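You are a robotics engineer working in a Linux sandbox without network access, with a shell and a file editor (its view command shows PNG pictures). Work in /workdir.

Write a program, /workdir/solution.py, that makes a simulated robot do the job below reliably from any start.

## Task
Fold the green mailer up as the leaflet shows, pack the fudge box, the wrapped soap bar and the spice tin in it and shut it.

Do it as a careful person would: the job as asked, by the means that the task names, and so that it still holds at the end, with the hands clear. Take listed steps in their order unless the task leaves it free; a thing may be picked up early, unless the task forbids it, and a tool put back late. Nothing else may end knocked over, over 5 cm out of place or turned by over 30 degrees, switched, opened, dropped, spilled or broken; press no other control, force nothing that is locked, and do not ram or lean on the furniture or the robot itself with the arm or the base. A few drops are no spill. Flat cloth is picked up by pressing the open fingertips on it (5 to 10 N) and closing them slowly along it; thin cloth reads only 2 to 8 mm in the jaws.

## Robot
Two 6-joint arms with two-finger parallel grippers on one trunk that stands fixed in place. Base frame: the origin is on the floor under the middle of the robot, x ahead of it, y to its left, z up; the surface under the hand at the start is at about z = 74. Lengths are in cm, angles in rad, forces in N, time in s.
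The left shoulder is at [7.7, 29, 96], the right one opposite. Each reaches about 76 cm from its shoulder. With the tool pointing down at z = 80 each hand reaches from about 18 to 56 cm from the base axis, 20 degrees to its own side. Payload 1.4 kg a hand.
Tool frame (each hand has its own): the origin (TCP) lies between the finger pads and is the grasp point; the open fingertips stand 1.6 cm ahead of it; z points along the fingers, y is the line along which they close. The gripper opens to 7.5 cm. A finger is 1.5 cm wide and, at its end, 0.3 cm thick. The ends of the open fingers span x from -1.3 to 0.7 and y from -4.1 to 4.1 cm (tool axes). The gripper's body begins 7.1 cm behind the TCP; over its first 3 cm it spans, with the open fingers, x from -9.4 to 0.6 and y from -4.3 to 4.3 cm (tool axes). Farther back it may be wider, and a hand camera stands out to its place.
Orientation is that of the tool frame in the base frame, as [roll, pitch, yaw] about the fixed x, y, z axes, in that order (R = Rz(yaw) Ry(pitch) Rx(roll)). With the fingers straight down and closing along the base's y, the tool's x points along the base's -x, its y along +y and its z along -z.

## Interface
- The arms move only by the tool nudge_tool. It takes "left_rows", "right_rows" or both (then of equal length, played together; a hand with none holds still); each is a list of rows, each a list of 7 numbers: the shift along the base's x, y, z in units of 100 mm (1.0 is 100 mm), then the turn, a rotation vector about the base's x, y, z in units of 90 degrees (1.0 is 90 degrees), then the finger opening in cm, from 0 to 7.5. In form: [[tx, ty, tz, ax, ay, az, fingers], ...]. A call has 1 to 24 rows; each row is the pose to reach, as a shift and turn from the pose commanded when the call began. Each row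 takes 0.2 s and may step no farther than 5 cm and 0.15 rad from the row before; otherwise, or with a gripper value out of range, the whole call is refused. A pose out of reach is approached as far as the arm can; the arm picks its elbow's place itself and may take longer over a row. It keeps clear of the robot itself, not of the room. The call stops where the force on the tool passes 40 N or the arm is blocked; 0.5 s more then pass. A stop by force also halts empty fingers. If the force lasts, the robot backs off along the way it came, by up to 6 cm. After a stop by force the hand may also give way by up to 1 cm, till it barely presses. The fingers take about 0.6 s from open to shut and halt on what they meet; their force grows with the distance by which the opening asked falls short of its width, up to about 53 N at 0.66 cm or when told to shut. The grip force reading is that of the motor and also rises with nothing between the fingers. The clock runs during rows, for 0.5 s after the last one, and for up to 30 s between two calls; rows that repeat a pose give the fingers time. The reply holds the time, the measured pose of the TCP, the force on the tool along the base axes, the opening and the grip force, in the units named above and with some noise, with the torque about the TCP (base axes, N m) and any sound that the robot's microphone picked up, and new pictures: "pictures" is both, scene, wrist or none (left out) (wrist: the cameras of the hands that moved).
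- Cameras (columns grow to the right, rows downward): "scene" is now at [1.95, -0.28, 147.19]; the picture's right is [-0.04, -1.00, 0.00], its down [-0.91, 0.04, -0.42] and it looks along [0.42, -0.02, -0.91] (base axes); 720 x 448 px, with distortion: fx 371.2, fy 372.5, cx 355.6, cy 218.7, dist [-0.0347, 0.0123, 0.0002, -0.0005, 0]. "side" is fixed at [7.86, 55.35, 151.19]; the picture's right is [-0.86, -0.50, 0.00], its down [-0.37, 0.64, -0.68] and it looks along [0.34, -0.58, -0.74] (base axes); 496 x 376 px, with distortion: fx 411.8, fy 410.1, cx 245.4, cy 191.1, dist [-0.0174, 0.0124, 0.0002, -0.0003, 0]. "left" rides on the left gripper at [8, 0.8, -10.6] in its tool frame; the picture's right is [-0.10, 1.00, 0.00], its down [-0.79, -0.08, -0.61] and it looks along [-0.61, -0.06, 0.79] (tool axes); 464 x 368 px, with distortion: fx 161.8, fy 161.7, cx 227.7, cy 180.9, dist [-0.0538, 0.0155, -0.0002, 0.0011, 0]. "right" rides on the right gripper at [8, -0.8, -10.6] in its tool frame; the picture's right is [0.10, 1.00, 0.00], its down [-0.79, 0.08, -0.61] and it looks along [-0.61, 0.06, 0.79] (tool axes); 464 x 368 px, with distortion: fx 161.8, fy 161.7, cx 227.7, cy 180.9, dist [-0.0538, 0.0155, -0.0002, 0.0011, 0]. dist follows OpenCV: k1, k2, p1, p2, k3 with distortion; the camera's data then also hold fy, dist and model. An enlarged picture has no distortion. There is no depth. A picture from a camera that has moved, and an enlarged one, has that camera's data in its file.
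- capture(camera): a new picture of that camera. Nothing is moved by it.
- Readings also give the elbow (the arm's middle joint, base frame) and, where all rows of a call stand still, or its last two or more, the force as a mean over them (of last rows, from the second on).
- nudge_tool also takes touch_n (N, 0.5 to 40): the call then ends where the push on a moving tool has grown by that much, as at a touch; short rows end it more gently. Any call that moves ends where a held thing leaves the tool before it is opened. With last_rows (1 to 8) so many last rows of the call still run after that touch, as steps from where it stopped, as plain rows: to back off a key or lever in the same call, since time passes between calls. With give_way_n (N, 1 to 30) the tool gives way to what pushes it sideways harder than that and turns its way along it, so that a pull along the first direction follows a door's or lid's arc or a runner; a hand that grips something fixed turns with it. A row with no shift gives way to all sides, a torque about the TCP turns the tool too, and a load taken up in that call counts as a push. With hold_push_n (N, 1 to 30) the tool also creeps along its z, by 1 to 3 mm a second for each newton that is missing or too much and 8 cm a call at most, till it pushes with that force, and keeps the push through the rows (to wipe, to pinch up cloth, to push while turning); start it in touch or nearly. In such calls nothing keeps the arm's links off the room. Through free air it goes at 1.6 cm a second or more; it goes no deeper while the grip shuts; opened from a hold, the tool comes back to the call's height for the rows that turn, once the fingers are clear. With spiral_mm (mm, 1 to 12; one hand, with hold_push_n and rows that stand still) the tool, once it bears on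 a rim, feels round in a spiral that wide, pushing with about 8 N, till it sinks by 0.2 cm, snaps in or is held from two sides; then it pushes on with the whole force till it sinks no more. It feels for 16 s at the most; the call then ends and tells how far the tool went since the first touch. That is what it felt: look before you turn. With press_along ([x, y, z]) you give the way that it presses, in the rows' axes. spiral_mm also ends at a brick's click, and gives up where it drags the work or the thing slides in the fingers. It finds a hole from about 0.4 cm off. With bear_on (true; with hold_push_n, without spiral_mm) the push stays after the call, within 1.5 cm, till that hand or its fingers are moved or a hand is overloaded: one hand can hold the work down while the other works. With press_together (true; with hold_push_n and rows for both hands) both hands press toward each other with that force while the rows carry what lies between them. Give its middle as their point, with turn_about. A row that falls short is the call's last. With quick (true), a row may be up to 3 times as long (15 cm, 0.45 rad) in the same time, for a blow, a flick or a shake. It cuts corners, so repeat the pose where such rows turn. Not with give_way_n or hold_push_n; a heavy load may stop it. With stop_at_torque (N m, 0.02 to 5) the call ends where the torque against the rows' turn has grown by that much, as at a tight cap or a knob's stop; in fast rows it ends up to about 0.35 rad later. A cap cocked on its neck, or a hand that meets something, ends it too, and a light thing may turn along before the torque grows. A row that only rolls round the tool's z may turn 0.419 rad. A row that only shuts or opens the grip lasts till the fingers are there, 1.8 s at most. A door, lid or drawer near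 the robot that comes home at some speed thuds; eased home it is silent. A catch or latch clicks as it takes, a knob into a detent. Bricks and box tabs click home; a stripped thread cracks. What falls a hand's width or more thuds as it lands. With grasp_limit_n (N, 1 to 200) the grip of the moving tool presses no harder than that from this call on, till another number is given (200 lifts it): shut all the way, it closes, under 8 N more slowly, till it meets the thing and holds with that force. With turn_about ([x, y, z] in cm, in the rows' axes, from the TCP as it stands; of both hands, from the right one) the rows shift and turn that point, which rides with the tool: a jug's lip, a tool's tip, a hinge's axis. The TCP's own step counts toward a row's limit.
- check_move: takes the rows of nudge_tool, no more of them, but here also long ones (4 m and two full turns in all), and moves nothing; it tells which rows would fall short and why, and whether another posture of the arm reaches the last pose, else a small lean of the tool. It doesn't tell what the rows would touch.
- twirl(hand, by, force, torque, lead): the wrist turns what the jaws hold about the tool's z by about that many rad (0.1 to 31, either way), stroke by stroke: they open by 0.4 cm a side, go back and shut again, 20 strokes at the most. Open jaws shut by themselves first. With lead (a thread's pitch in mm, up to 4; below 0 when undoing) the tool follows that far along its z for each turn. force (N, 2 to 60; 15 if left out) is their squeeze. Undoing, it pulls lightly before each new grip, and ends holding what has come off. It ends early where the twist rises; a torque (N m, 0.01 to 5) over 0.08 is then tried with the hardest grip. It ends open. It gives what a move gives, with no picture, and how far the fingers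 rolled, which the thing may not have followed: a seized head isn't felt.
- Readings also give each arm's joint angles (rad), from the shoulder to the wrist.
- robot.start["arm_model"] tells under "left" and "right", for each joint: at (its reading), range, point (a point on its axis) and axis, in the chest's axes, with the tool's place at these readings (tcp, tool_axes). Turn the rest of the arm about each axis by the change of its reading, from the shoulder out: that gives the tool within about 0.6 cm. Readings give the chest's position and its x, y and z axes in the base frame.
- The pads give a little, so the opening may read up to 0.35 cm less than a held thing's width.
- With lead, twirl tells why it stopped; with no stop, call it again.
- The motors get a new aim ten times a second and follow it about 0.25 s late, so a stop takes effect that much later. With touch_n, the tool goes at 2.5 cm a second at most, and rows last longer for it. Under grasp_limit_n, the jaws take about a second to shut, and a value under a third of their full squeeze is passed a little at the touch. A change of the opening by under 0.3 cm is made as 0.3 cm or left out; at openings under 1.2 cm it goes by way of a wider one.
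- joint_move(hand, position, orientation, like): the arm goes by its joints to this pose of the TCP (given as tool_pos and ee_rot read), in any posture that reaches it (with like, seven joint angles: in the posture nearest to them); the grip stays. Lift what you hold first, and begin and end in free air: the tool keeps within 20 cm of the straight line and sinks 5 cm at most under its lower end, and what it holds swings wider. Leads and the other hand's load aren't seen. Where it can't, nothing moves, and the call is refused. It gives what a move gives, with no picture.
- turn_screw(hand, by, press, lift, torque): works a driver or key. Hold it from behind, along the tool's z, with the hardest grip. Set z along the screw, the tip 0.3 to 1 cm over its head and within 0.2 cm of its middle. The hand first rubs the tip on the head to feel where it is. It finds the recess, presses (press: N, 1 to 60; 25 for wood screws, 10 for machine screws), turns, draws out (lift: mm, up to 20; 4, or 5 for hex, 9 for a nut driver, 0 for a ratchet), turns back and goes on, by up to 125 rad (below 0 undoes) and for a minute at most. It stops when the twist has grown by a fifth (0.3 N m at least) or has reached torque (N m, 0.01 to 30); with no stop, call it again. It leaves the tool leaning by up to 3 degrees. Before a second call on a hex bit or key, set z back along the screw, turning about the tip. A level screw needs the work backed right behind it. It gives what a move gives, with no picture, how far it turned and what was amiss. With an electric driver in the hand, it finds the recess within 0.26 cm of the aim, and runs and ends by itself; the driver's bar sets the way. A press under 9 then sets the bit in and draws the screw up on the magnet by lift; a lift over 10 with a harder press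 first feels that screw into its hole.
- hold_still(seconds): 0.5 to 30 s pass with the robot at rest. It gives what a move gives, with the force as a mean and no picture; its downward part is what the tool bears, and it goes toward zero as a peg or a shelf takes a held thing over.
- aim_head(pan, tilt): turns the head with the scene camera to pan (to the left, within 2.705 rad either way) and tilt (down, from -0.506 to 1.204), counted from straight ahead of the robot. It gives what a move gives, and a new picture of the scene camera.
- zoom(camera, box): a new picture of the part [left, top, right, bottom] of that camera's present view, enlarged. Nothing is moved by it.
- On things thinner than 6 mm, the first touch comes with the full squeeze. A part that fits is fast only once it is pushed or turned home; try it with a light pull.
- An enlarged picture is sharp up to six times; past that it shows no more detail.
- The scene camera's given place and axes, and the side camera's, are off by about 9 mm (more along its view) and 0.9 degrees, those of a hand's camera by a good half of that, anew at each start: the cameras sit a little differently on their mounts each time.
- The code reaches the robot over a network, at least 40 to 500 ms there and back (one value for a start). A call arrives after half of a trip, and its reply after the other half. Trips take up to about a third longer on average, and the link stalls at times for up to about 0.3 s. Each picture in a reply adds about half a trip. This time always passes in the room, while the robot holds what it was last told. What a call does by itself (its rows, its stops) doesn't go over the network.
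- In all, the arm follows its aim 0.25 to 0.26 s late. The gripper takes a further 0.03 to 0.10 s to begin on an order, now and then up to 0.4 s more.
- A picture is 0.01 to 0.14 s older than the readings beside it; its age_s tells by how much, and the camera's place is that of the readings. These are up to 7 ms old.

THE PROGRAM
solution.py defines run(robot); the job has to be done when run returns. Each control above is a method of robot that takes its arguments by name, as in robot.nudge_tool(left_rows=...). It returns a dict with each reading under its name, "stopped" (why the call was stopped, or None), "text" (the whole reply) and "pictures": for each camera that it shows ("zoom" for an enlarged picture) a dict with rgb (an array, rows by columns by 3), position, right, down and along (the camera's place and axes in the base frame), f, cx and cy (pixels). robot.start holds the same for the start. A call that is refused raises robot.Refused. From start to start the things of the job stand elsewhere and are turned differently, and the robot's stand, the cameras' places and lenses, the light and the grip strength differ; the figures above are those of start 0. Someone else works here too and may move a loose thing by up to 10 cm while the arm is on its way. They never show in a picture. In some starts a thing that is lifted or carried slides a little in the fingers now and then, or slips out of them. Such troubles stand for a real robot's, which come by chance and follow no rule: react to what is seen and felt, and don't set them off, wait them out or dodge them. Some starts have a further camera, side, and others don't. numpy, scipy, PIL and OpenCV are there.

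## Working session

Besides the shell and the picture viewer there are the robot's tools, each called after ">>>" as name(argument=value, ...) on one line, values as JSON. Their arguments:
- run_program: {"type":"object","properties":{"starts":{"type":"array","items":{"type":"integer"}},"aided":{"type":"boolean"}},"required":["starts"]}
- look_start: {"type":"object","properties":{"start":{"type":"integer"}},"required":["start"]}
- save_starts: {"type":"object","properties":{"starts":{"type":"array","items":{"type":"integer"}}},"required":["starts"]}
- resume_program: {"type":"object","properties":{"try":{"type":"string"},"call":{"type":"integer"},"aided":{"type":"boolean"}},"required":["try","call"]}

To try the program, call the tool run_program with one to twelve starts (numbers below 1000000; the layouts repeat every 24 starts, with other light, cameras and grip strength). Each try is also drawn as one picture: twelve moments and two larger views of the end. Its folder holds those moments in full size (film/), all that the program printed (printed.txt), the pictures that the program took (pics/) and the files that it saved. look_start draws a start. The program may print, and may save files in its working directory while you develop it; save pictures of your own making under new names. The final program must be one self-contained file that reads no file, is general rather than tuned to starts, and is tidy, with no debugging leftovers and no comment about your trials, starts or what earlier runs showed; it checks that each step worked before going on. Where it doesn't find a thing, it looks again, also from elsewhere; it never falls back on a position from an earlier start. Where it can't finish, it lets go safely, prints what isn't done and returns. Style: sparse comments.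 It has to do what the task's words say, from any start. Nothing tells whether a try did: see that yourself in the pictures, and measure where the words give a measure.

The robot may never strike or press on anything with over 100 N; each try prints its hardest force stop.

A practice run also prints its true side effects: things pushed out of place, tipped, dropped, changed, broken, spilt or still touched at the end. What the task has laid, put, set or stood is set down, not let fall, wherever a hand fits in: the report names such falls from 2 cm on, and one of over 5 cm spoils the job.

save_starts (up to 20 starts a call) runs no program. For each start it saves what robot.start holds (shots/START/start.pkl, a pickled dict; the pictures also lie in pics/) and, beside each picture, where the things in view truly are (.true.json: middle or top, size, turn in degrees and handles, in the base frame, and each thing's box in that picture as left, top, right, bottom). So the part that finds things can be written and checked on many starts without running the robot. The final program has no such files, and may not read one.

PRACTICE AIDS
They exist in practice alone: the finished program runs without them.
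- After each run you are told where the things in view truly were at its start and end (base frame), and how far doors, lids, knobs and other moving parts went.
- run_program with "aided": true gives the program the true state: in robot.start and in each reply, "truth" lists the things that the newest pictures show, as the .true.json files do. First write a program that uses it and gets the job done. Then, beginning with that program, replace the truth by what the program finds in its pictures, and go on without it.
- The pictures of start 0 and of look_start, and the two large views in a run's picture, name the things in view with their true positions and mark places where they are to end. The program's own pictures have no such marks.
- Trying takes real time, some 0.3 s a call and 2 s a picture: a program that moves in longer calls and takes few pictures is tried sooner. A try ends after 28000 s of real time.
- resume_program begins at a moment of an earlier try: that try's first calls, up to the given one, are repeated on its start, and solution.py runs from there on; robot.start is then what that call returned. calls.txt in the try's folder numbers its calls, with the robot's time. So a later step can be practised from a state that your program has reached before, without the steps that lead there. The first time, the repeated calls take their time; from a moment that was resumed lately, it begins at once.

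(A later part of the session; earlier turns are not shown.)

```bash
cd /workdir && cat src/f_job.py | tail -n +331
```

```text
        near = at_front_wall(m, h, m["front"], 0, 1.8).slack()
        self.go({h: near.raised(7)})
        self.one(h, [near.raised(1.5)], 2.5, 1)
        self.one(h, [near], 0.6)
        self.sweep(h, lambda *args: at_front_wall(m, h, *args), m["front"], ((27, 38), (50, 62), (72, 85), (100, 115), (130, 142)), 1)
        self.one(h, [pressing(142, 10), pressing(148, 19), pressing(154, 25)], 1, 5)
        clear = at_front_wall(m, h, 80, 0, 1.5)
        self.one(h, [pressing(145, 8)] + [at_front_wall(m, h, fold, 0) for fold in (120, 100, 80)] + [clear, clear.raised(8)], 2)
        self.m = m.folded({"front": 82})

    def freer_hand(self):
        return min(HANDS, key=lambda h: self.awkwardness(h, [under_lid(self.m, h, 20, 0, 13, 16.5)])[0] + SIDE[h])

    def raise_back(self):
        self.bring(ROOM_CREASED, max(31.5, self.edge + 4.5), max(33.5, self.edge + 6.5))
        h = self.freer_hand()
        self.hold(OTHER[h], (5.5, -2.5), slant(5, 3), OUTWARD, 22)
        m, start = self.m, self.m["back"]

        def under(fold, gain=0):
            return under_lid(m, h, fold, gain, 13, ramp(fold, [20, 60], [9, 6.5]))

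        beside, clear = under_lid(m, h, start, 0, 13, 16.5, 0.3), under_lid(m, h, 48, 0, 13, 18)
        self.go({h: beside.raised(5)})
        self.one(h, [beside, under(start)], 1.8)
        self.sweep(h, under, start, ((35, 50), (65, 80), (92, 102)))
        self.one(h, [under(85), under(65), under(48), clear, clear.raised(5)], 2.5)
        self.m = m.folded({"back": 50})

    def fold_back(self):
        self.bring(ROOM_WALLED, max(33, self.edge + 5.5), max(35, self.edge + 7))
        h = self.freer_hand()
        self.hold(OTHER[h], (15.6, -1), slant(32, 0), FRONT, 22)
        m, start = self.m, self.m["back"] + 5

        def under(fold, gain=0):
            return under_lid(m, h, fold, gain, ramp(fold, [60, 80, 110, 135], [11, 13, 13, 9.5]), ramp(fold, [20, 70, 120], [10.5, 7, 3]))

        self.go({h: under_lid(m, h, start, 0, 11, 17, 1)})
        self.sweep(h, under, start, ((75, 90), (105, 120, 135)))
        self.one(h, [on_back_wall(m, h, *args) for args in ((138, 7, 2), (139, 4.6, 3))], 1, 1)
        self.one(h, [on_back_wall(m, h, *args) for args in ((145, 5, 18), (150, 5, 24))], 1, 6)
        self.one(h, [on_back_wall(m, h, 140, 4.8, 4), on_back_wall(m, h, 132, 8, 0), under(115), under(95), under(80),
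                     under_lid(m, h, 80, 0, 11, 17)], 2)
        self.m = m.folded({"back": 82})

    def hold_inside(self, h):
        self.bring(ROOM_WALLED, max(37.5, self.edge + 11), max(40.5, self.edge + 13))
        self.hold(h, (6.5, 0.3), *tilted(0, 31), 20)

    def hold_side(self, h):
        self.go({h: astride_side(self.m, h, 9, 3.5)})
        self.one(h, [astride_side(self.m, h, 0.5, 3.5)], 1.5)
        self.body.settle(h)
        self.one(h, [astride_side(self.m, h, *args) for args in ((0, 1.5), (0, 0, 5))], 1.5, 3)
        self.look()

    def leave_sides(self, *hands):
        self.body.fingers(dict.fromkeys(hands, 3))
        self.body.move({h: [astride_side(self.m, h, back, 3) for back in (0.7, 9)] for h in hands}, 1.5)

    def fold_ears(self, h):
        self.hold_inside(OTHER[h])
        for wall in ("back", "front"):
            m, ear = self.m, f"{h} {wall} ear"
            if m[ear] < 70:
                self.approach({h: at_ear(m, h, wall, m[ear], 0, 1.5)}, 4 if wall == "back" else 7)
                self.sweep(h, lambda *args: at_ear(m, h, wall, *args), m[ear], ((20, 45, 70), (90, 115, 135), (150, 160)))
                back = [at_ear(m, h, wall, fold, 0) for fold in (150, 125, 100, 78)]
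                self.one(h, back + [back[-1].backed(8)], 2)
                self.m = m.folded({ear: 82})
                self.park(h)
                self.look({ear: 82})

    def push_wing_back(self, h):
        self.hold_side(OTHER[h])
        m = self.m
        way = [m.goal(h, (12.8, v, 12.5), slant(25, 55), FRONT, 0, push * Y) for v, push in ((1, 0), (4.5, 0), (9, 3))]
        self.approach({h: way[0]}, 3)
        self.one(h, way[1:] + way[:1], 1.5)
        self.park(h)
        self.leave_sides(OTHER[h])

    def lift_side(self, h):
        self.hold_inside(OTHER[h])
        m, start = self.m, max(self.m[h + " outer"], 0)
        slope = max(48, start + m.roll(h) + 4)

        def side(fold, least, *args):
            return lifting_side(m, h, max(fold, start), max(least, slope - 48 + min(least, 48)), *args)

        self.go({h: side(0, 44, 9, 5)})
        self.one(h, [side(0, 46, 5, 4.5), side(0, 48, 2.8, 1.5), side(0, 48, 2.8, 0)], 1.5, 3)
        self.one(h, [side(*args, 2.8, 0, 2) for args in ((10, 50), (30, 60), (50, 70), (70, 82), (92, 92))], 1.5)
        self.one(h, [side(70, 82, 2.8, 0), side(50, 75, 2.8, 0), side(50, 75, 2.8, 4), side(50, 75, 8, 4.5)], 2)
        self.m = m.folded({h + " outer": 43})

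    def roll_side(self, h):
        other, first = OTHER[h], not self.m.latched
        self.hold_inside(other) if first else self.hold_side(other)
        m = self.m
        raising = ((20.5, 4, 55, 4.5), (13.6, 4, 55, 4.5, 1.5), (12, 4.6, 42, 4.5, 1.5, 1), (10.6, 4.6, 28, 4.5, 1.5, 2))
        rolling = ((10.3, 3.8, 10, 4.5, 1, 4), (10.1, 3, 3, 3.8, 0, 4), (10.1, 2.4, 0, 2.5, 0, 3), (10.2, 2.4, 0, 1.5, 0, 2))
        self.go({h: rolling_side(m, h, 23, 7, 45, 4.5)})
        self.one(h, [rolling_side(m, h, *raising[0])], 2.5)
        self.one(h, [rolling_side(m, h, *args) for args in raising[1:] + ((10.5, 4.6, 25, 4.5, 0.5, 2),)], 1)
        self.m = m.folded({h + " outer": 88, h + " top": 15, h + " inner": 80})
        if first:
            self.release()
            self.stand_wall(other, "front")
            self.free_wall(other, "front")
            self.stand_wall(other, "back")
            self.m = self.m.folded({"front": 88, "back": 91})
        else:
            self.body.settle(other)
        m = self.recentred()
        for args in rolling:
            self.one(h, [rolling_side(m, h, *args)], 1, 1)
        self.m = m.folded({h + " outer": 90, h + " top": 60, h + " inner": 115})
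        if first:
            self.free_wall(other, "back")
            self.park(other)
        if self.seat(h):
            return self.leave_sides(*([h] if first else HANDS))
        if first:
            self.hold(other, (6.5, 0.3), *tilted(0, 31), 20)
        self.one(h, [rolling_side(m, h, *args[:4]) for args in (raising + rolling)[::-1]] + [rolling_side(m, h, 25, 7, 45, 4.5)], 1.5)
        self.m = m.folded({h + " top": 35, h + " inner": 70})
        self.park(h)
        self.release() if first else self.leave_sides(other)

    def stand_wall(self, h, wall):
        """Stands a long wall upright by its ear, so that the other ears lie low enough for the inner wall to pass."""
        m, fold = self.m, np.clip(self.m[wall], 55, 88)
        self.approach({h: round_ear(m, h, wall, fold, 4, u=9.9).backed(2)}, 6)
        self.one(h, [round_ear(m, h, wall, fold, 4, u=9.9)], 1.5)
        self.one(h, [round_ear(m, h, wall, fold, grip) for grip in (2, 0)], 1, 4, grasp_limit_n=15)
        self.one(h, [round_ear(m, h, wall, (fold + 92) / 2, 0, 6), round_ear(m, h, wall, 92, 0, 11 if wall == "front" else 16)], 1, 2)

    def free_wall(self, h, wall):
        loose = round_ear(self.m, h, wall, 90, 3)
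        self.one(h, [loose.opened(0), loose], 1, 2, grasp_limit_n=200)
        self.one(h, [loose.backed(8)], 2)

    def seat(self, h):
        """Leans the hand inward, which sets the tabs over their slots, and presses the ridge down with the palm."""
        arm, heard = self.body.arm[h], ""
        arm.contact, arm.grip = PALM, 1.5
        for inward in (12, 14, 11, 15):
            self.one(h, [on_ridge(self.m, h, 7.2, 0)], 1, 2, grasp_limit_n=16)
            m = self.recentred()
            self.one(h, [on_ridge(m, h, 7.1, 0, inward)], 1, 2)
            self.body.settle(h)
            for press, less in ((8, 0), (15, 0), (21, 1), (25, 4)):
                self.one(h, [on_ridge(m, h, 6.5, press, inward - less)], 1, 4)
                heard += self.body.heard
            self.one(h, [on_ridge(m, h, 6.6, 8, 3), on_ridge(m, h, 7.2, 0)], 1, grasp_limit_n=200)
            if "click" in heard:
                break
        arm.contact = TIP
        return "click" in heard

    # ------------------------------------------------------------ the goods

    def pack(self, kind, u):
        self.bring(ROOM_BOX, max(38, self.edge + 11), max(42, self.edge + 13))
        self.find_goods()
        found = [good for good in self.goods if good.kind == kind]
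        if not found:
            return
        good = min(found, key=lambda good: good.centre[0])
        h, m = "left" if good.centre[1] > 0 else "right", self.m
        self.goods.remove(good)
        foot, width = good.centre * (X + Y) + TABLE * Z, good.size[1]
        axes = [rot(Z, good.turn + turn) for turn in range(0, 360, 30 if kind == "tin" else 180)]
        taking = [round_good(kind, foot, R, 7.5) for R in axes]
        taking = taking[np.argmin(self.awkwardness(h, taking))]
        self.go({h: taking.raised(7)}, grasp_limit_n=20)
        self.one(h, [taking], 2)
        self.body.settle(h)
        if norm(self.body.arm[h].shortfall) > 0.7 or not self.in_jaws(h, good):
            raise Stopped("the good isn't between the fingers")
        self.body.fingers({h: 0}, 6)
        if abs(self.body.arm[h].width - width + 0.1) > 0.45:
            raise Stopped("the good isn't gripped right")
        if kind == "tin":
            axes = m.R @ rot(X, 10) @ frame(Z, OUTWARD * SIDE[h])
        else:
            axes = m.R @ rot(Y, -12 * np.sign(u)) @ frame(Z, FRONT)
        laying = round_good(kind, m.point(vec(u, 0.35, 0.85)), axes, 0)
        above = laying.shifted(8.5 * axes[:, 2] + m.R @ FRONT * (0 if kind == "tin" else 0.8))
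        self.one(h, [taking.opened(0).raised(6)], 2, carrying=True)
        self.go({h: above}, 4.2, carrying=True)
        self.body.settle(h)
        self.one(h, [laying], 1.2, carrying=True)
        self.body.settle(h)
        self.body.fingers({h: width + 0.7}, grasp_limit_n=200)
        self.one(h, [above.opened(width + 0.7)], 1.5)
        self.unpacked[kind] -= 1
        self.packed.append(kind)

    def in_jaws(self, h, good):
        self.eyes.wrist(h)
        return True

    # ------------------------------------------------------------ the lid

    def shut_lid(self):
        self.goods, wings = [], [h + " wing" for h in HANDS]
        for h in HANDS:
            self.achieve(f"the {h} wing isn't bent", lambda m: m[h + " wing"] > 55, self.bend_wing, h, expected={h + " wing": 66})
        self.achieve("the flap isn't bent", lambda m: m["flap"] > 50, self.bend_flap, "right", expected={"flap": 62})
        self.achieve("the lid isn't shut", lambda m: lid_tilt(m) > 84, self.tuck_lid, "right",
                     expected={"lid": 90, "flap": 88, **dict.fromkeys(wings, 90)}, tries=1)

    def square_up(self):
        self.bring(ROOM_BOX, max(38.5, self.edge + 11), max(43, self.edge + 13))
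        return self.m

    def bend_wing(self, hand):
        """Grips the wing and turns it far in, while the other hand holds the mailer by the other wing."""
        m = self.square_up()
        start = {h: m[h + " wing"] for h in HANDS}

        def wing(h, fold, grip, r=4):
            if h == hand:
                return round_wing(m, h, max(fold, start[h]), 51, grip, r)
            return round_wing(m, h, min(start[h], max(start[h] - 22, 175 - fold)), 70, grip, r)

        self.go({h: wing(h, -20, 6, 9) for h in HANDS})
        self.both(wing, [(-20, 6)], 2.5)
        self.both(wing, [(-20, 2), (-20, 0)], 1, 4)
        self.both(wing, [(fold, 0) for fold in (20, 45, 70, 95, 115, 132)], 1.5, 2)
        self.both(wing, [(fold, 0) for fold in (105, 85, 70)], 1.5)
        self.body.fingers(dict.fromkeys(HANDS, 3))
        self.both(wing, [(68, 3, 10)], 2.5)
        self.m = m.folded({hand + " wing": 66})

    def bend_flap(self, h):
        m = self.square_up()
        start = max(12, lid_tilt(m) + m["flap"])
        self.go({h: at_flap(m, h, start + 16, 6, 8)})
        self.one(h, [at_flap(m, h, start + 8, 6)], 2.5)
        self.one(h, [at_flap(m, h, start, grip) for grip in (2, 0)], 1, 3)
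        self.one(h, [at_flap(m, h, fold, 0, press=5, lid=-fold / 20) for fold in (25, 40, 55, 70, 82) if fold > start or fold > 80], 1.5)
        self.one(h, [at_flap(m, h, fold, grip, s, press, 0, tilt) for fold, grip, s, press, tilt in (
            (82, 2, 2.8, 5, 75), (88, 5, 3.1, 5, 58), (105, 7, 3.1, 5.5, 45), (124, 7, 2.9, 6, 45))], 1.2, 2)
        self.one(h, [at_flap(m, h, fold, 7, s, tilt=45) for fold, s in ((110, 3.2), (85, 3.4), (60, 5), (50, 8))], 2)
        self.m = m.folded({"flap": 62})

    def lower_lid(self):
        """Sweeps both wings in between loosely held jaws and leads the lid forward, till they are inside the side walls."""
        m = self.square_up()
        start = lid_tilt(m)

        def lid(h, *args):
            return round_lid(m, h, *args)

        self.go({h: lid(h, start, 18, 3, 4.5, 8.5) for h in HANDS})
        self.both(lid, [(start, 14, 3, 4.5)], 2.5)
        self.body.settle(*HANDS)
        self.both(lid, [(start, *args) for args in ((11.5, 3, 4.5), (8.6, 3, 4.4), (7, 2.6, 3.6), (6.1, 1.95, 2.1))], 1, 1)
        self.both(lid, [(fold, 6.1, 1.95, 2.1, 6.8, fold / 30) for fold in (12, 25, 37, 47) if fold > min(start, 40)], 1.5, 2)
        self.m = m.folded({"lid": 46, **{h + " wing": 88 for h in HANDS}})

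    def leave_wing(self, h):
        self.one(h, [round_lid(self.m, h, 46, *args) for args in ((6.6, 2.4, 3.6), (11, 2.3, 3.6), (18, 2.2, 3.6, 8))], 1.3)

    def tuck_lid(self, h):
        """Pinches the flap under over the lid's corner, lowers it behind the front wall and presses the lid home."""
        self.lower_lid()
        self.leave_wing(h)
        m, arm = self.m, self.body.arm[h]
        bending = [over_corner(m, h, 46, *args) for args in (
            (m["flap"], 4, 5, 4, 0, 10), (85, 4.1, 5, 1.5, 1, 5), (104, 4.2, 5, 0.7, 1.5), (118, 4.2, 5, 0, 1.5))]
        self.approach({h: bending[0]}, 4)
        self.one(h, bending[1:], 1, 1)
        self.leave_wing(OTHER[h])
        for args in ((50, 126, 4.1, 5, 0, 2), (60, 126, 3.9, 5.5, 0, 3), (71, 123, 3.6, 6, 0, 4)):
            self.one(h, [over_corner(m, h, *args)], 1, 1)
        if arm.shortfall[2] < -1.2:
            self.one(h, bending[::-1] + [bending[0].backed(5)], 1.2)
            return
        for args in ((73, 6.3, 4, 8, 5.3), (76, 6.5, 5, 3), (86, 7, 7), (93, 7, 12, -3)):
            self.one(h, [on_lid(m, h, *args)], 1, 2)
        self.one(h, [on_lid(m, h, 90, 6.5), on_lid(m, h, 90, 6.5).raised(8)], 2)
        self.m = m.folded({"lid": 90, "flap": 88})


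def run(robot):
    job = Job(robot)
    try:
        job.run()
    except (Stuck, Stopped) as why:
        print(f"Not finished: {why}")
        job.let_go()
    else:
        print("The mailer is folded, packed and shut.")
```

```bash
cd /workdir && cat src/d_eyes.py src/e_poses.py src/c_watch.py
```

```text
# ---------------------------------------------------------------- the cameras

def camera_pose(picture):
    axes = np.stack([picture["right"], picture["down"], picture["along"]], 1)
    return np.array(picture["position"], float), Rotation.from_matrix(axes).as_matrix()


def change_between(pose, other):
    return np.r_[(other[0] - pose[0]) @ pose[1], rotvec(pose[1].T @ other[1])]


class Eyes:
    """The cameras. The flat blank serves as a gauge for how they and the arms truly sit."""
    HEAD_DOUBT, HAND_DOUBT = np.repeat([1, 0.016], 3), np.repeat([1, 0.1], 3)

    def __init__(self, body):
        self.body, self.robot, self.fix = body, body.robot, np.zeros(6)
        self.told = {h: change_between(body.arm[h].reading, camera_pose(self.robot.start["pictures"][h])) for h in HANDS}
        self.mount = dict(self.told)

    def balls(self):
        """What the robot hides with its arms and its chest."""
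        chest = np.linspace((7.8, -33, 100), (7.8, 33, 100), 23), np.full(23, 4.8)
        centres, radii = map(np.concatenate, zip(chest, *(arm.kin.spheres(arm.q, arm.width) for arm in self.body.arm.values())))
        return centres, radii * 1.15 + 0.4

    def survey(self, pan=0.0, tilt=1.12):
        picture = self.robot.aim_head(pan=pan, tilt=tilt)["pictures"]["scene"]
        self.head = camera_pose(picture)
        self.wide = View(picture, nudged(self.head, self.fix), self.balls())
        return self.wide

    def close_up(self, points, margin=3):
        pixels = self.wide.pixels(np.concatenate([points + margin * (X + Y), points - margin * (X + Y)]))
        box = np.r_[np.clip(pixels.min(0), 0, self.wide.size - 60), np.clip(pixels.max(0), 60, self.wide.size)]
        picture = self.robot.zoom(camera="scene", box=[int(v) for v in box])["pictures"]["zoom"]
        return View(picture, nudged(camera_pose(picture), self.fix), self.balls())

    def wrist(self, h):
        picture, arm = self.robot.capture(camera=h)["pictures"][h], self.body.arm[h]
        p, R = camera_pose(picture)
        tool = R @ turned(self.told[h][3:]).T
        arm.q = arm.nominal.solve(p - tool @ self.told[h][:3], tool, arm.q)[0]
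        return View(picture, nudged(arm.kin.pose(arm.q), self.mount[h]), self.balls())

    def gauge_head(self, blank):
        view = self.close_up(blank.surface(), 4)
        found = view.resect(blank, view.pose, (25, 15, 8, 4, 3, 3), self.HEAD_DOUBT * 2)
        if found is None:
            raise Stuck("the mailer doesn't look like a flat blank")
        (p, R), turn = found[0], -np.degrees(rotvec(found[0][1] @ self.head[1].T)[2])
        self.fix = change_between(self.head, (blank.origin + rot(Z, turn) @ (p - blank.origin), rot(Z, turn) @ R))
        return blank.at(blank.x, blank.y, blank.turn + turn)

    def sight(self, h, blank):
        view = self.wrist(h)
        found = view.resect(blank, view.pose, (25, 25, 15, 15, 8, 4, 3, 3), self.HAND_DOUBT)
        return [(self.body.arm[h].q, *found)] if found else []

    def gauge_arm(self, h, sights):
        """The joints' offsets, the shift and tilt of the arm's foot, and the camera's seat that explain the sights."""
        doubt, usual = np.repeat([0.04, 2, 0.007, 0.5, 0.008], [6, 3, 2, 3, 3]), np.eye(17)[10] * -0.017

        def model(c):
            seat = change_between((TCP, np.eye(3)), nudged(nudged((TCP, np.eye(3)), self.told[h]), c[11:]))
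            return self.body.arm[h].nominal.corrected(c[:6], c[6:9], c[9:11]), seat

        def misses(c):
            kin, seat = model(c)
            seen = [weight @ change_between(pose, nudged(kin.pose(q), seat)) for q, pose, weight in sights]
            return np.concatenate(seen + [(c - usual) / doubt])

        return model(least_squares(misses, usual, loss="soft_l1", f_scale=2, x_scale=doubt).x)

    def gauge_arms(self, blank, sights):
        """Fits both arms, then shifts everything so that the readings are right on the whole."""
        errors = []
        for h, arm in self.body.arm.items():
            arm.kin, self.mount[h] = self.gauge_arm(h, sights[h])
            errors += [arm.kin.pose(q)[0] - arm.nominal.pose(q)[0] for q, _, _ in sights[h]]
        shift = -np.mean(errors, 0) * (X + Y)
        for arm in self.body.arm.values():
            arm.kin = arm.kin.corrected(0, shift, (0, 0))
        self.fix[:3] += shift @ self.head[1]
        return blank.at(blank.x + shift[0], blank.y + shift[1], blank.turn)

    def mailer(self, guesses, changed):
        """Looks where the mailer should be, and then over the whole table."""
        for attempt in range(3):
            found, support = follow(self.close_up(np.concatenate([m.surface() for m in guesses]), 5), guesses, changed)
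            if support > 0.6 - 0.07 * attempt:
                return found
            wide = self.survey()
            guesses = [locate(wide, m, range(-90, 91, 5))[1] for m in guesses[:2] + [found]]
            changed = NAMES if attempt else changed
        raise Stuck("the mailer isn't seen standing on its base")

    def goods(self, kind, count, allowed, floor=0.0):
        """Goods among the allowed places of the table's grid, each measured anew in an enlarged picture."""
        rough = find_goods(self.wide, kind, count, allowed, floor)
        near = [allowed & (norm(GRID - good.centre[:2], axis=-1) < 1.5) for good in rough]
        return [new for good, where in zip(rough, near)
                for new in find_goods(self.close_up(good.centre[None], 10), kind, 1, where, floor)]


# ---------------------------------------------------------------- where the fingers go
# Each is a goal for hand h at mailer m, written for the right hand in the mailer's axes.

FRONT, OUTWARD = -Y, X
LID_HINGE, LID_LENGTH = vec(0, 5.65, 6.25), 11.05


def lean(tilt, bearing=0):
    """The fingers' way for a hand that leans by tilt: at bearing 0 outward, at 90 toward the robot."""
    (c, s), (out, front) = cos_sin(tilt), cos_sin(bearing)
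    return -vec(s * out, -s * front, c)


def slant(out, front):
    return -vec(np.tan(rad(out)), -np.tan(rad(front)), 1)


def tilted(out, front):
    R = rot(Y, out) @ rot(X, front)
    return -R[:, 2], -R[:, 1]


def finger(grip, which):
    return vec(0, which * grip / 2, 1.6)


def panel_axes(flat, inner, fold):
    """The way along a panel and its inner normal, once it is folded from these."""
    c, s = cos_sin(fold)
    return flat * c + inner * s, inner * c - flat * s


def at_side_edge(m, h, fold, u, z, push, lift):
    along, normal = panel_axes(OUTWARD, Z, fold)
    aslant = rot(Z, 9)
    return m.goal(h, vec(u - 6.4, 0, z) + 6.4 * along, aslant @ slant(min(15, 85 - fold), -9), aslant @ FRONT, 7.5,
                  normal * lift - along * push, finger(7.5, -1))


def round_inner_wall(m, h, depth, grip, slope, front):
    along = panel_axes(OUTWARD, Z, slope)[0]
    return m.goal(h, vec(16.5, 0, CARD) + along * (6 - depth), panel_axes(-along, Y, front)[0], FRONT, grip)


def at_front_wall(m, h, fold, gain, gap=0):
    """The front finger's pad lifts the wall by its edge, and later its tip pushes on the face."""
    along, normal = panel_axes(FRONT, Z, fold)
    front, grip = ramp(fold, [60, 150], [18, 8]), ramp(fold, [50, 100], [7.5, 4])
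    below = np.clip(6.3 * np.sin(rad(m["front"])) - 0.15, 0.3, 1.6)
    tip = along * 6.3 + below * slant(0, front) if fold < 72 else along * 4.65 - normal * 0.2
    force = normal * gain * ramp(fold - m["front"], [0, 15, 60, 80], [0, 4.2, 4.5, 5.5]) - along * ramp(fold, [30, 60], [6, 0])
    return m.goal(h, vec(5, -5.65 - gap, 0.15) + tip, slant(ramp(fold, [20, 110], [14, 27]), front), OUTWARD, grip,
                  force, finger(grip, 1))


def under_lid(m, h, fold, gain, r, u, gap=0):
    along, normal = panel_axes(Y, Z, fold)
    tip = vec(u, 5.65, 0.15) + along * r - normal * (ramp(fold, [20, 70, 110], [2.6, 1.2, 0.6]) + gap)
    way = lean(ramp(fold, [20, 70, 120, 160], [58, 55, 40, 25]), ramp(fold, [20, 60, 110, 150], [5, -10, -10, 0]))
    return m.goal(h, np.maximum(tip, (-99, -99, 1.5)), way, FRONT, 0, normal * gain * 27 / r)


def on_back_wall(m, h, fold, r, press):
    return m.goal(h, vec(3, 5.65, 0.5) + panel_axes(Y, Z, fold)[0] * r, slant(15, -3), FRONT, 0, -press * Z)


def at_ear(m, h, wall, fold, gain, gap=0):
    back = wall == "back"
    give = ramp(fold, [0, 20, 60, 100, 140, 175], [0, 3, 3, 0, -6, -14]) * (gain > 0)
    up, inner = panel_axes(Y if back else FRONT, Z, m[wall] + give)
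    along, normal = panel_axes(OUTWARD, inner, fold)
    tip = (vec(9.5, 5.65 if back else -5.65, 0.15) + up * (ramp(fold, [90, 150], [2.2, 1.5]) + 0.4 * back)
           + along * ramp(fold, [0, 40, 100, 150], [3.4, 2.8, 2.8, 3.5]) - normal * (0.6 + gap))
    if back:
        tilt, bearing, roll = (ramp(fold, [20, 45, 60, 80, 100, 140, 160], row) for row in (
            [55, 50, 45, 45, 45, 45, 45], [-6, 25, 48, 65, 72, 76, 76], [8, 10, 5, 15, 35, 52, 55]))
        z = lean(tilt, bearing)
        x = rot(-z, roll) @ frame(z, rot(Z, -bearing) @ FRONT)[:, 0]
    else:
        z = slant(ramp(fold, [-30, 0, 90], [5, 10, 25]), ramp(fold, [0, 90, 170], [10, 12, 5]))
        x = rot(Z, np.clip(fold, 30, 90)) @ -OUTWARD
    return m.goal(h, tip, z, x, 0, normal * gain * ramp(fold, [60, 130, 175], [1.3, 2, 3]))


def round_ear(m, h, wall, fold, grip, press=0, u=9.7):
    back = wall == "back"
    up, inner = panel_axes(Y if back else FRONT, Z, fold)
    tilt = 40 - 0.7 * (92 - fold) if back else 18 + 0.7 * (92 - fold)
    return m.goal(h, vec(u, 5.65 if back else -5.65, 0.15) + up * 2.6 + inner * 3.7, *tilted(0, tilt), grip, -press * Z, TCP)


def lifting_side(m, h, fold, slope, r, grip, lift=0):
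    along, normal = panel_axes(OUTWARD, Z, fold)
    tip = vec(9.8, 0, 0.15) + along * 6.77 + panel_axes(OUTWARD, Z, slope)[0] * r
    return m.goal(h, tip, *tilted(90 - slope, 25), grip, normal * lift)


def rolling_side(m, h, u, z, out, grip, push=0, press=0):
    """The outer finger stands the outer wall up while the inner one rolls the inner wall over."""
    return m.goal(h, vec(u, ramp(out, [28, 55], [3.1, 1.5]), z), *tilted(out, ramp(out, [0, 28, 55], [49, 42, 30])), grip,
                  vec(-push, 0, -press), finger(grip, -1))


def astride_side(m, h, back, grip, press=0):
    return m.goal(h, vec(9.55, 3.1, 2), *tilted(0, 49), grip).backed(back).pushing(-press * Z)


def astride_front(m, h, grip):
    return m.goal(h, vec(3.2, -5.65, 3.8), slant(18, 4), OUTWARD, grip)


def on_ridge(m, h, z, press, inward=0):
    return m.goal(h, vec(9.4 - inward / 20, -4.1, z), *tilted(-inward, 56), 1.5, -press * Z, PALM)


def round_lid(m, h, fold, u, ahead, grip, r=6.8, pull=0):
    """From the side, with the front fingertip that far ahead of the lid."""
    up, inner = panel_axes(Z, FRONT, fold)
    return m.goal(h, LID_HINGE + OUTWARD * u + up * r + inner * ahead, panel_axes(-up, -OUTWARD, 58)[0], up, grip,
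                  (inner - up) * pull, finger(grip, -1))


def round_wing(m, h, fold, tilt, grip, r=4):
    up, inner = panel_axes(Z, FRONT, lid_tilt(m))
    along = panel_axes(OUTWARD, inner, fold)[0]
    return m.goal(h, LID_HINGE + OUTWARD * 8.73 + up * 7.2 + along * r, panel_axes(-up, -along, tilt)[0], along, grip, at=TCP)


def lid_tilt(m):
    return m["back"] + m["lid"] - 90


def on_outside(lid, r, flap=0, s=0):
    """A point on the outside of the lid, or of its flap."""
    along, inner = panel_axes(Z, FRONT, lid + flap)
    return LID_HINGE + OUTWARD * 3 + panel_axes(Z, FRONT, lid)[0] * r + along * s - inner * 0.15


def from_top(tilt, out):
    return panel_axes(-panel_axes(Z, FRONT, tilt)[0], -OUTWARD, out)[0], OUTWARD


def at_flap(m, h, fold, grip, s=2.6, press=0, lid=0, tilt=None):
    """Round the flap, or, with a tilt of its own, with the rear finger on it."""
    return m.goal(h, on_outside(lid, LID_LENGTH, fold - lid, s), *from_top(tilt or fold, 10), grip, -press * Z,
                  finger(grip, -1) if tilt else TIP)


def over_corner(m, h, lid, flap, s, r, gap, press=0, least_tilt=0):
    """The front finger on the flap and the rear one on the lid."""
    front, inner = on_outside(lid, LID_LENGTH, flap, s), panel_axes(Z, FRONT, lid)[1]
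    span = on_outside(lid, r) - front
    tilt = max(least_tilt, np.degrees(np.arctan2(span[2], span[1])))
    grip = min(7.5, span @ inner / (panel_axes(Y, Z, tilt)[0] @ inner) + gap)
    return m.goal(h, front, *from_top(tilt, 16), grip, -press * Z, finger(grip, 1))


def on_lid(m, h, lid, r, press=0, tilt=0, grip=7.5):
    return m.goal(h, on_outside(lid, r), *from_top(tilt, 10), grip, -press * Z, finger(grip, -1))


def parked(h):
    return Goal(vec(27, -40 * SIDE[h], 98), frame(-Z, -X), 0)


def round_good(kind, foot, axes, grip):
    """The hand leans along the first of the good's axes and closes along the second."""
    return Goal(foot + axes @ vec(0.5 if kind == "tin" else 1.3, 0, 2.1), axes @ frame(panel_axes(-Z, -X, 24)[0], X), grip)


SIGHTS = [((12, 0, 10), lean(0), FRONT), ((22, 0, 7), lean(15), FRONT), ((14, -4, 12), tilted(45, 25)[0], FRONT),
          ((11, 3, 7), tilted(0, 49)[0], FRONT), ((12, -8, 14), slant(10, -10), FRONT), ((20, -8, 16), lean(10), FRONT - X),
          ((11, 6, 10), lean(55, -10), FRONT), ((10, 3, 13), lean(58), Z), ((13, 2, 13), lean(55), OUTWARD),
          ((13, -3, 15), slant(16, 20), OUTWARD), ((15, -2, 9), tilted(0, 20)[0], OUTWARD), ((15, -4, 7), slant(18, 4), OUTWARD)]


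# ---------------------------------------------------------------- following the folds

LEAST, MOST = np.array([{"base": (0, 30), "front": (-5, 125), "back": (-5, 125), "lid": (-30, 95), "flap": (-20, 140),
                         "outer": (-5, 94), "top": (-5, 95), "inner": (-10, 150), "ear": (-85, 130),
                         "wing": (-40, 130)}[name.split()[-1]] for name in NAMES]).T
LINKED = [{"base": 1, "back": 1}, {"base": 1, "back": 1, "front": -1}, {"back": 1, "lid": -1}, {"lid": 1, "flap": -1},
          *({h + " outer": 1, h + " inner": -1} for h in HANDS)]


class Watch:
    """Fits the mailer's place and folds to a picture, by its green area and by the edges of its panels."""
    WAYS = 16

    def __init__(self, view, expected, changed):
        self.view, self.usual = view, expected.state
        self.doubt = np.r_[1.5, 1.5, 6, [25 if name in changed else 4 for name in NAMES]]
        self.fixed = [h + " top" for h in HANDS]
        for h in expected.latched:
            if h + " outer" not in changed:
                self.fixed += [f"{h} {part}" for part in SIDE_PARTS] + ["base", "front", "back"]
        self.doubt[[3 + NAMES.index(name) for name in self.fixed]] = 0.2 if len(self.fixed) > 2 else 3
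        logs, shown = np.log(view.image + 5), view.hidden == 0
        green = np.clip(logs[..., 1] - logs[..., 0], -0.1, 0.5)
        small = cv2.resize(np.clip((green - 0.1) * 6, -1, 1) * shown, None, fx=0.5, fy=0.5, interpolation=cv2.INTER_AREA)
        self.green = np.dstack([np.maximum(small, 0), np.minimum(small, 0)])
        self.scale = view.focus[0] / norm(expected.origin - view.pose[0])
        slopes = [[cv2.Sobel(image, cv2.CV_32F, *order) / 8 for order in ((1, 0), (0, 1))] for image in (green, logs[..., 1])]
        self.marks = np.zeros((2, self.WAYS, *shown.shape), np.float32)
        for k in range(self.WAYS):
            c, s = map(float, cos_sin(360 * k / self.WAYS))
            fall, step = (-(dx * c + dy * s) for dx, dy in slopes)
            fall, step = (np.maximum(across - 0.6 * np.abs(dy * c - dx * s), 0) for across, (dx, dy) in zip((fall, np.abs(step)), slopes))
            for kind, strength in enumerate((fall / 0.06 + step / 0.2, fall / 0.06 + step / 0.06)):
                self.marks[kind, k] = (strength ** 2 / (1 + strength ** 2) - 0.2) * shown
        self.marks[..., [0, -1], :] = self.marks[..., [0, -1]] = 0
        self.spread = np.array([[cv2.dilate(mark, np.ones((3, 3))) for mark in kind] for kind in self.marks])

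    def outline(self, states):
        """The edges' samples in the picture: their pixels, outward ways, and lengths so far as they are in sight."""
        T = placements(states).astype(np.float32)
        R, origin = T[..., :3, :3], T[..., None, :3, 3]
        eye = (self.view.pose[0].astype(np.float32) - origin) @ R
        facing = np.sign(eye[:, EDGE_PANEL, 0, 2:])
        points = carried(T[:, EDGE_PANEL], EDGE_POINT + facing * Z * CARD / 2).astype(np.float32)
        at = self.view.pixels(points)
        way = self.view.pixels(points + (R[:, EDGE_PANEL] @ EDGE_ALONG[..., None])[..., 0]) - at
        length = norm(way, axis=-1) + 1e-6
        local = (points[:, None] - origin) @ R
        share = local[..., 2] / (local[..., 2] - eye[..., 2] + 1e-4)
        crossed = panel_at(local[..., :2] + share[..., None] * (eye[..., :2] - local[..., :2]))
        seen = ~((share > 0.004) & (crossed == np.arange(len(NAMES))[:, None])).any(1)
        folded = np.clip(np.abs(states[:, 3 + EDGE_CREASE]) / 30 - 0.2, 0, 1)
        weight = seen * length / self.scale * np.where(EDGE_KIND == "crease", 0.4 * folded, 1)
        return at, way[..., ::-1] * (-1, 1) * facing / length[..., None], weight

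    def marks_at(self, marks, pixels, out):
        ways = np.round(np.arctan2(out[..., 1], out[..., 0]) * self.WAYS / (2 * np.pi)).astype(int) % self.WAYS
        cells = np.clip(pixels + 0.5, 0, self.view.size - 1).astype(int)
        return marks[(EDGE_KIND == "crease") * 1, ways, cells[..., 1], cells[..., 0]]

    def scores(self, states):
        at, out, weight = self.outline(states)
        T = placements(states)
        corners = [carried(T[:, i, None], np.c_[outline, np.zeros(len(outline))]) for i, outline in enumerate(OUTLINES)]
        polygons = [np.round(self.view.pixels(c) * 4 - 2).astype(np.int32) for c in corners]
        areas = []
        for rings in zip(*polygons):
            cover = np.zeros(self.green.shape, np.float32)
            for name, ring in zip(NAMES, rings):
                cv2.fillPoly(cover, [ring], (1, name not in ("base", "back")), shift=3)
            areas.append(np.vdot(cover, self.green) * 4 / self.scale ** 2)
        sunk = np.maximum(TABLE - 0.3 - np.concatenate(corners, 1)[..., 2].min(1), 0)
        return ((self.marks_at(self.spread, at, out) * weight).sum(1) + 0.7 * np.array(areas) - 5 * sunk ** 2
                - 1.2 * np.log1p(((states - self.usual) / self.doubt) ** 2).sum(1))

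    def scanned(self, state, folds):
        way = np.r_[0, 0, 0, [folds.get(name, 0) for name in NAMES]]
        step = 1.5 if {"base", "back", "lid"} & set(folds) else 3
        states = state + way * step * np.arange(-80, 81)[:, None]
        states = states[((states[:, 3:] >= LEAST) & (states[:, 3:] <= MOST)).all(1)]
        return states[np.argmax(self.scores(states))]

    def refined(self, state, reaches):
        for reach in reaches:
            at, out, weight = self.outline(state + np.r_[np.zeros((1, len(state))), np.diag(self.doubt) / 100])
            steps = np.arange(-reach, reach + 0.1, 0.5)[:, None]
            marks = self.marks_at(self.marks, at[0] + steps[..., None] * out[0], out[0])
            likely = np.exp(7 * marks - 2 * (steps / reach) ** 2)
            near = np.abs(steps - steps[likely.argmax(0), 0]) < 2.1
            offsets = (steps * likely * near).sum(0) / (likely * near).sum(0)
            weight = weight[0] * np.maximum(marks.max(0), 0)
            slopes, off = ((at[1:] - at[0]) * out[0]).sum(-1) * 100, (state - self.usual) / self.doubt
            change = np.zeros(len(state))
            for width in (reach, reach / 2, reach / 3):
                trust, pull = weight / (1 + ((offsets - change @ slopes) / width) ** 2), 6 / (1 + (off + change) ** 2)
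                change = np.linalg.solve(slopes * trust @ slopes.T + np.diag(pull + reach), slopes * trust @ offsets - pull * off)
            state = state + change * self.doubt
            state[3:] = np.clip(state[3:], LEAST, MOST)
        return state

    def fitted(self, state):
        state = np.r_[state[:3], np.clip(state[3:], LEAST, MOST)]
        moves = [folds for folds in [{name: 1} for name in NAMES] + LINKED if not set(folds) & set(self.fixed)]
        for folds in moves:
            if any(self.doubt[3 + NAMES.index(name)] > 10 for name in folds):
                state = self.scanned(state, folds)
        state = self.refined(state, (14, 10, 7, 5, 4))
        for folds in moves:
            state = self.scanned(state, folds)
        return self.refined(state, (7, 5, 4, 3, 3))

    def support(self, state):
        """How much of the cut edges that should be in sight is there."""
        at, out, weight = self.outline(state[None])
        weight = weight * self.view.shows(at) * (EDGE_KIND != "crease")
        return (weight * (self.marks_at(self.spread, at, out) > 0.3)).sum() / (weight.sum() + 5)


def follow(view, guesses, changed):
    """The mailer that fits the picture best, sought from these guesses, and the support that it has."""
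    watch, starts = Watch(view, guesses[0], changed), []
    for guess in guesses + [locate(view, guess, range(-12, 13, 4))[1] for guess in guesses]:
        if all(np.abs((guess.state - other) / np.r_[1, 1, 3, [8] * len(NAMES)]).max() > 1 for other in starts):
            starts.append(guess.state)
    found = np.array([watch.fitted(state) for state in starts])
    best = Mailer(found[np.argmax(watch.scores(found))])
    for h in best.latched:
        best = best.folded({f"{h} {part}": 89.5 for part in SIDE_PARTS} | {"base": 0, "front": 88.5, "back": 88.5})
    return best, watch.support(best.state)
```

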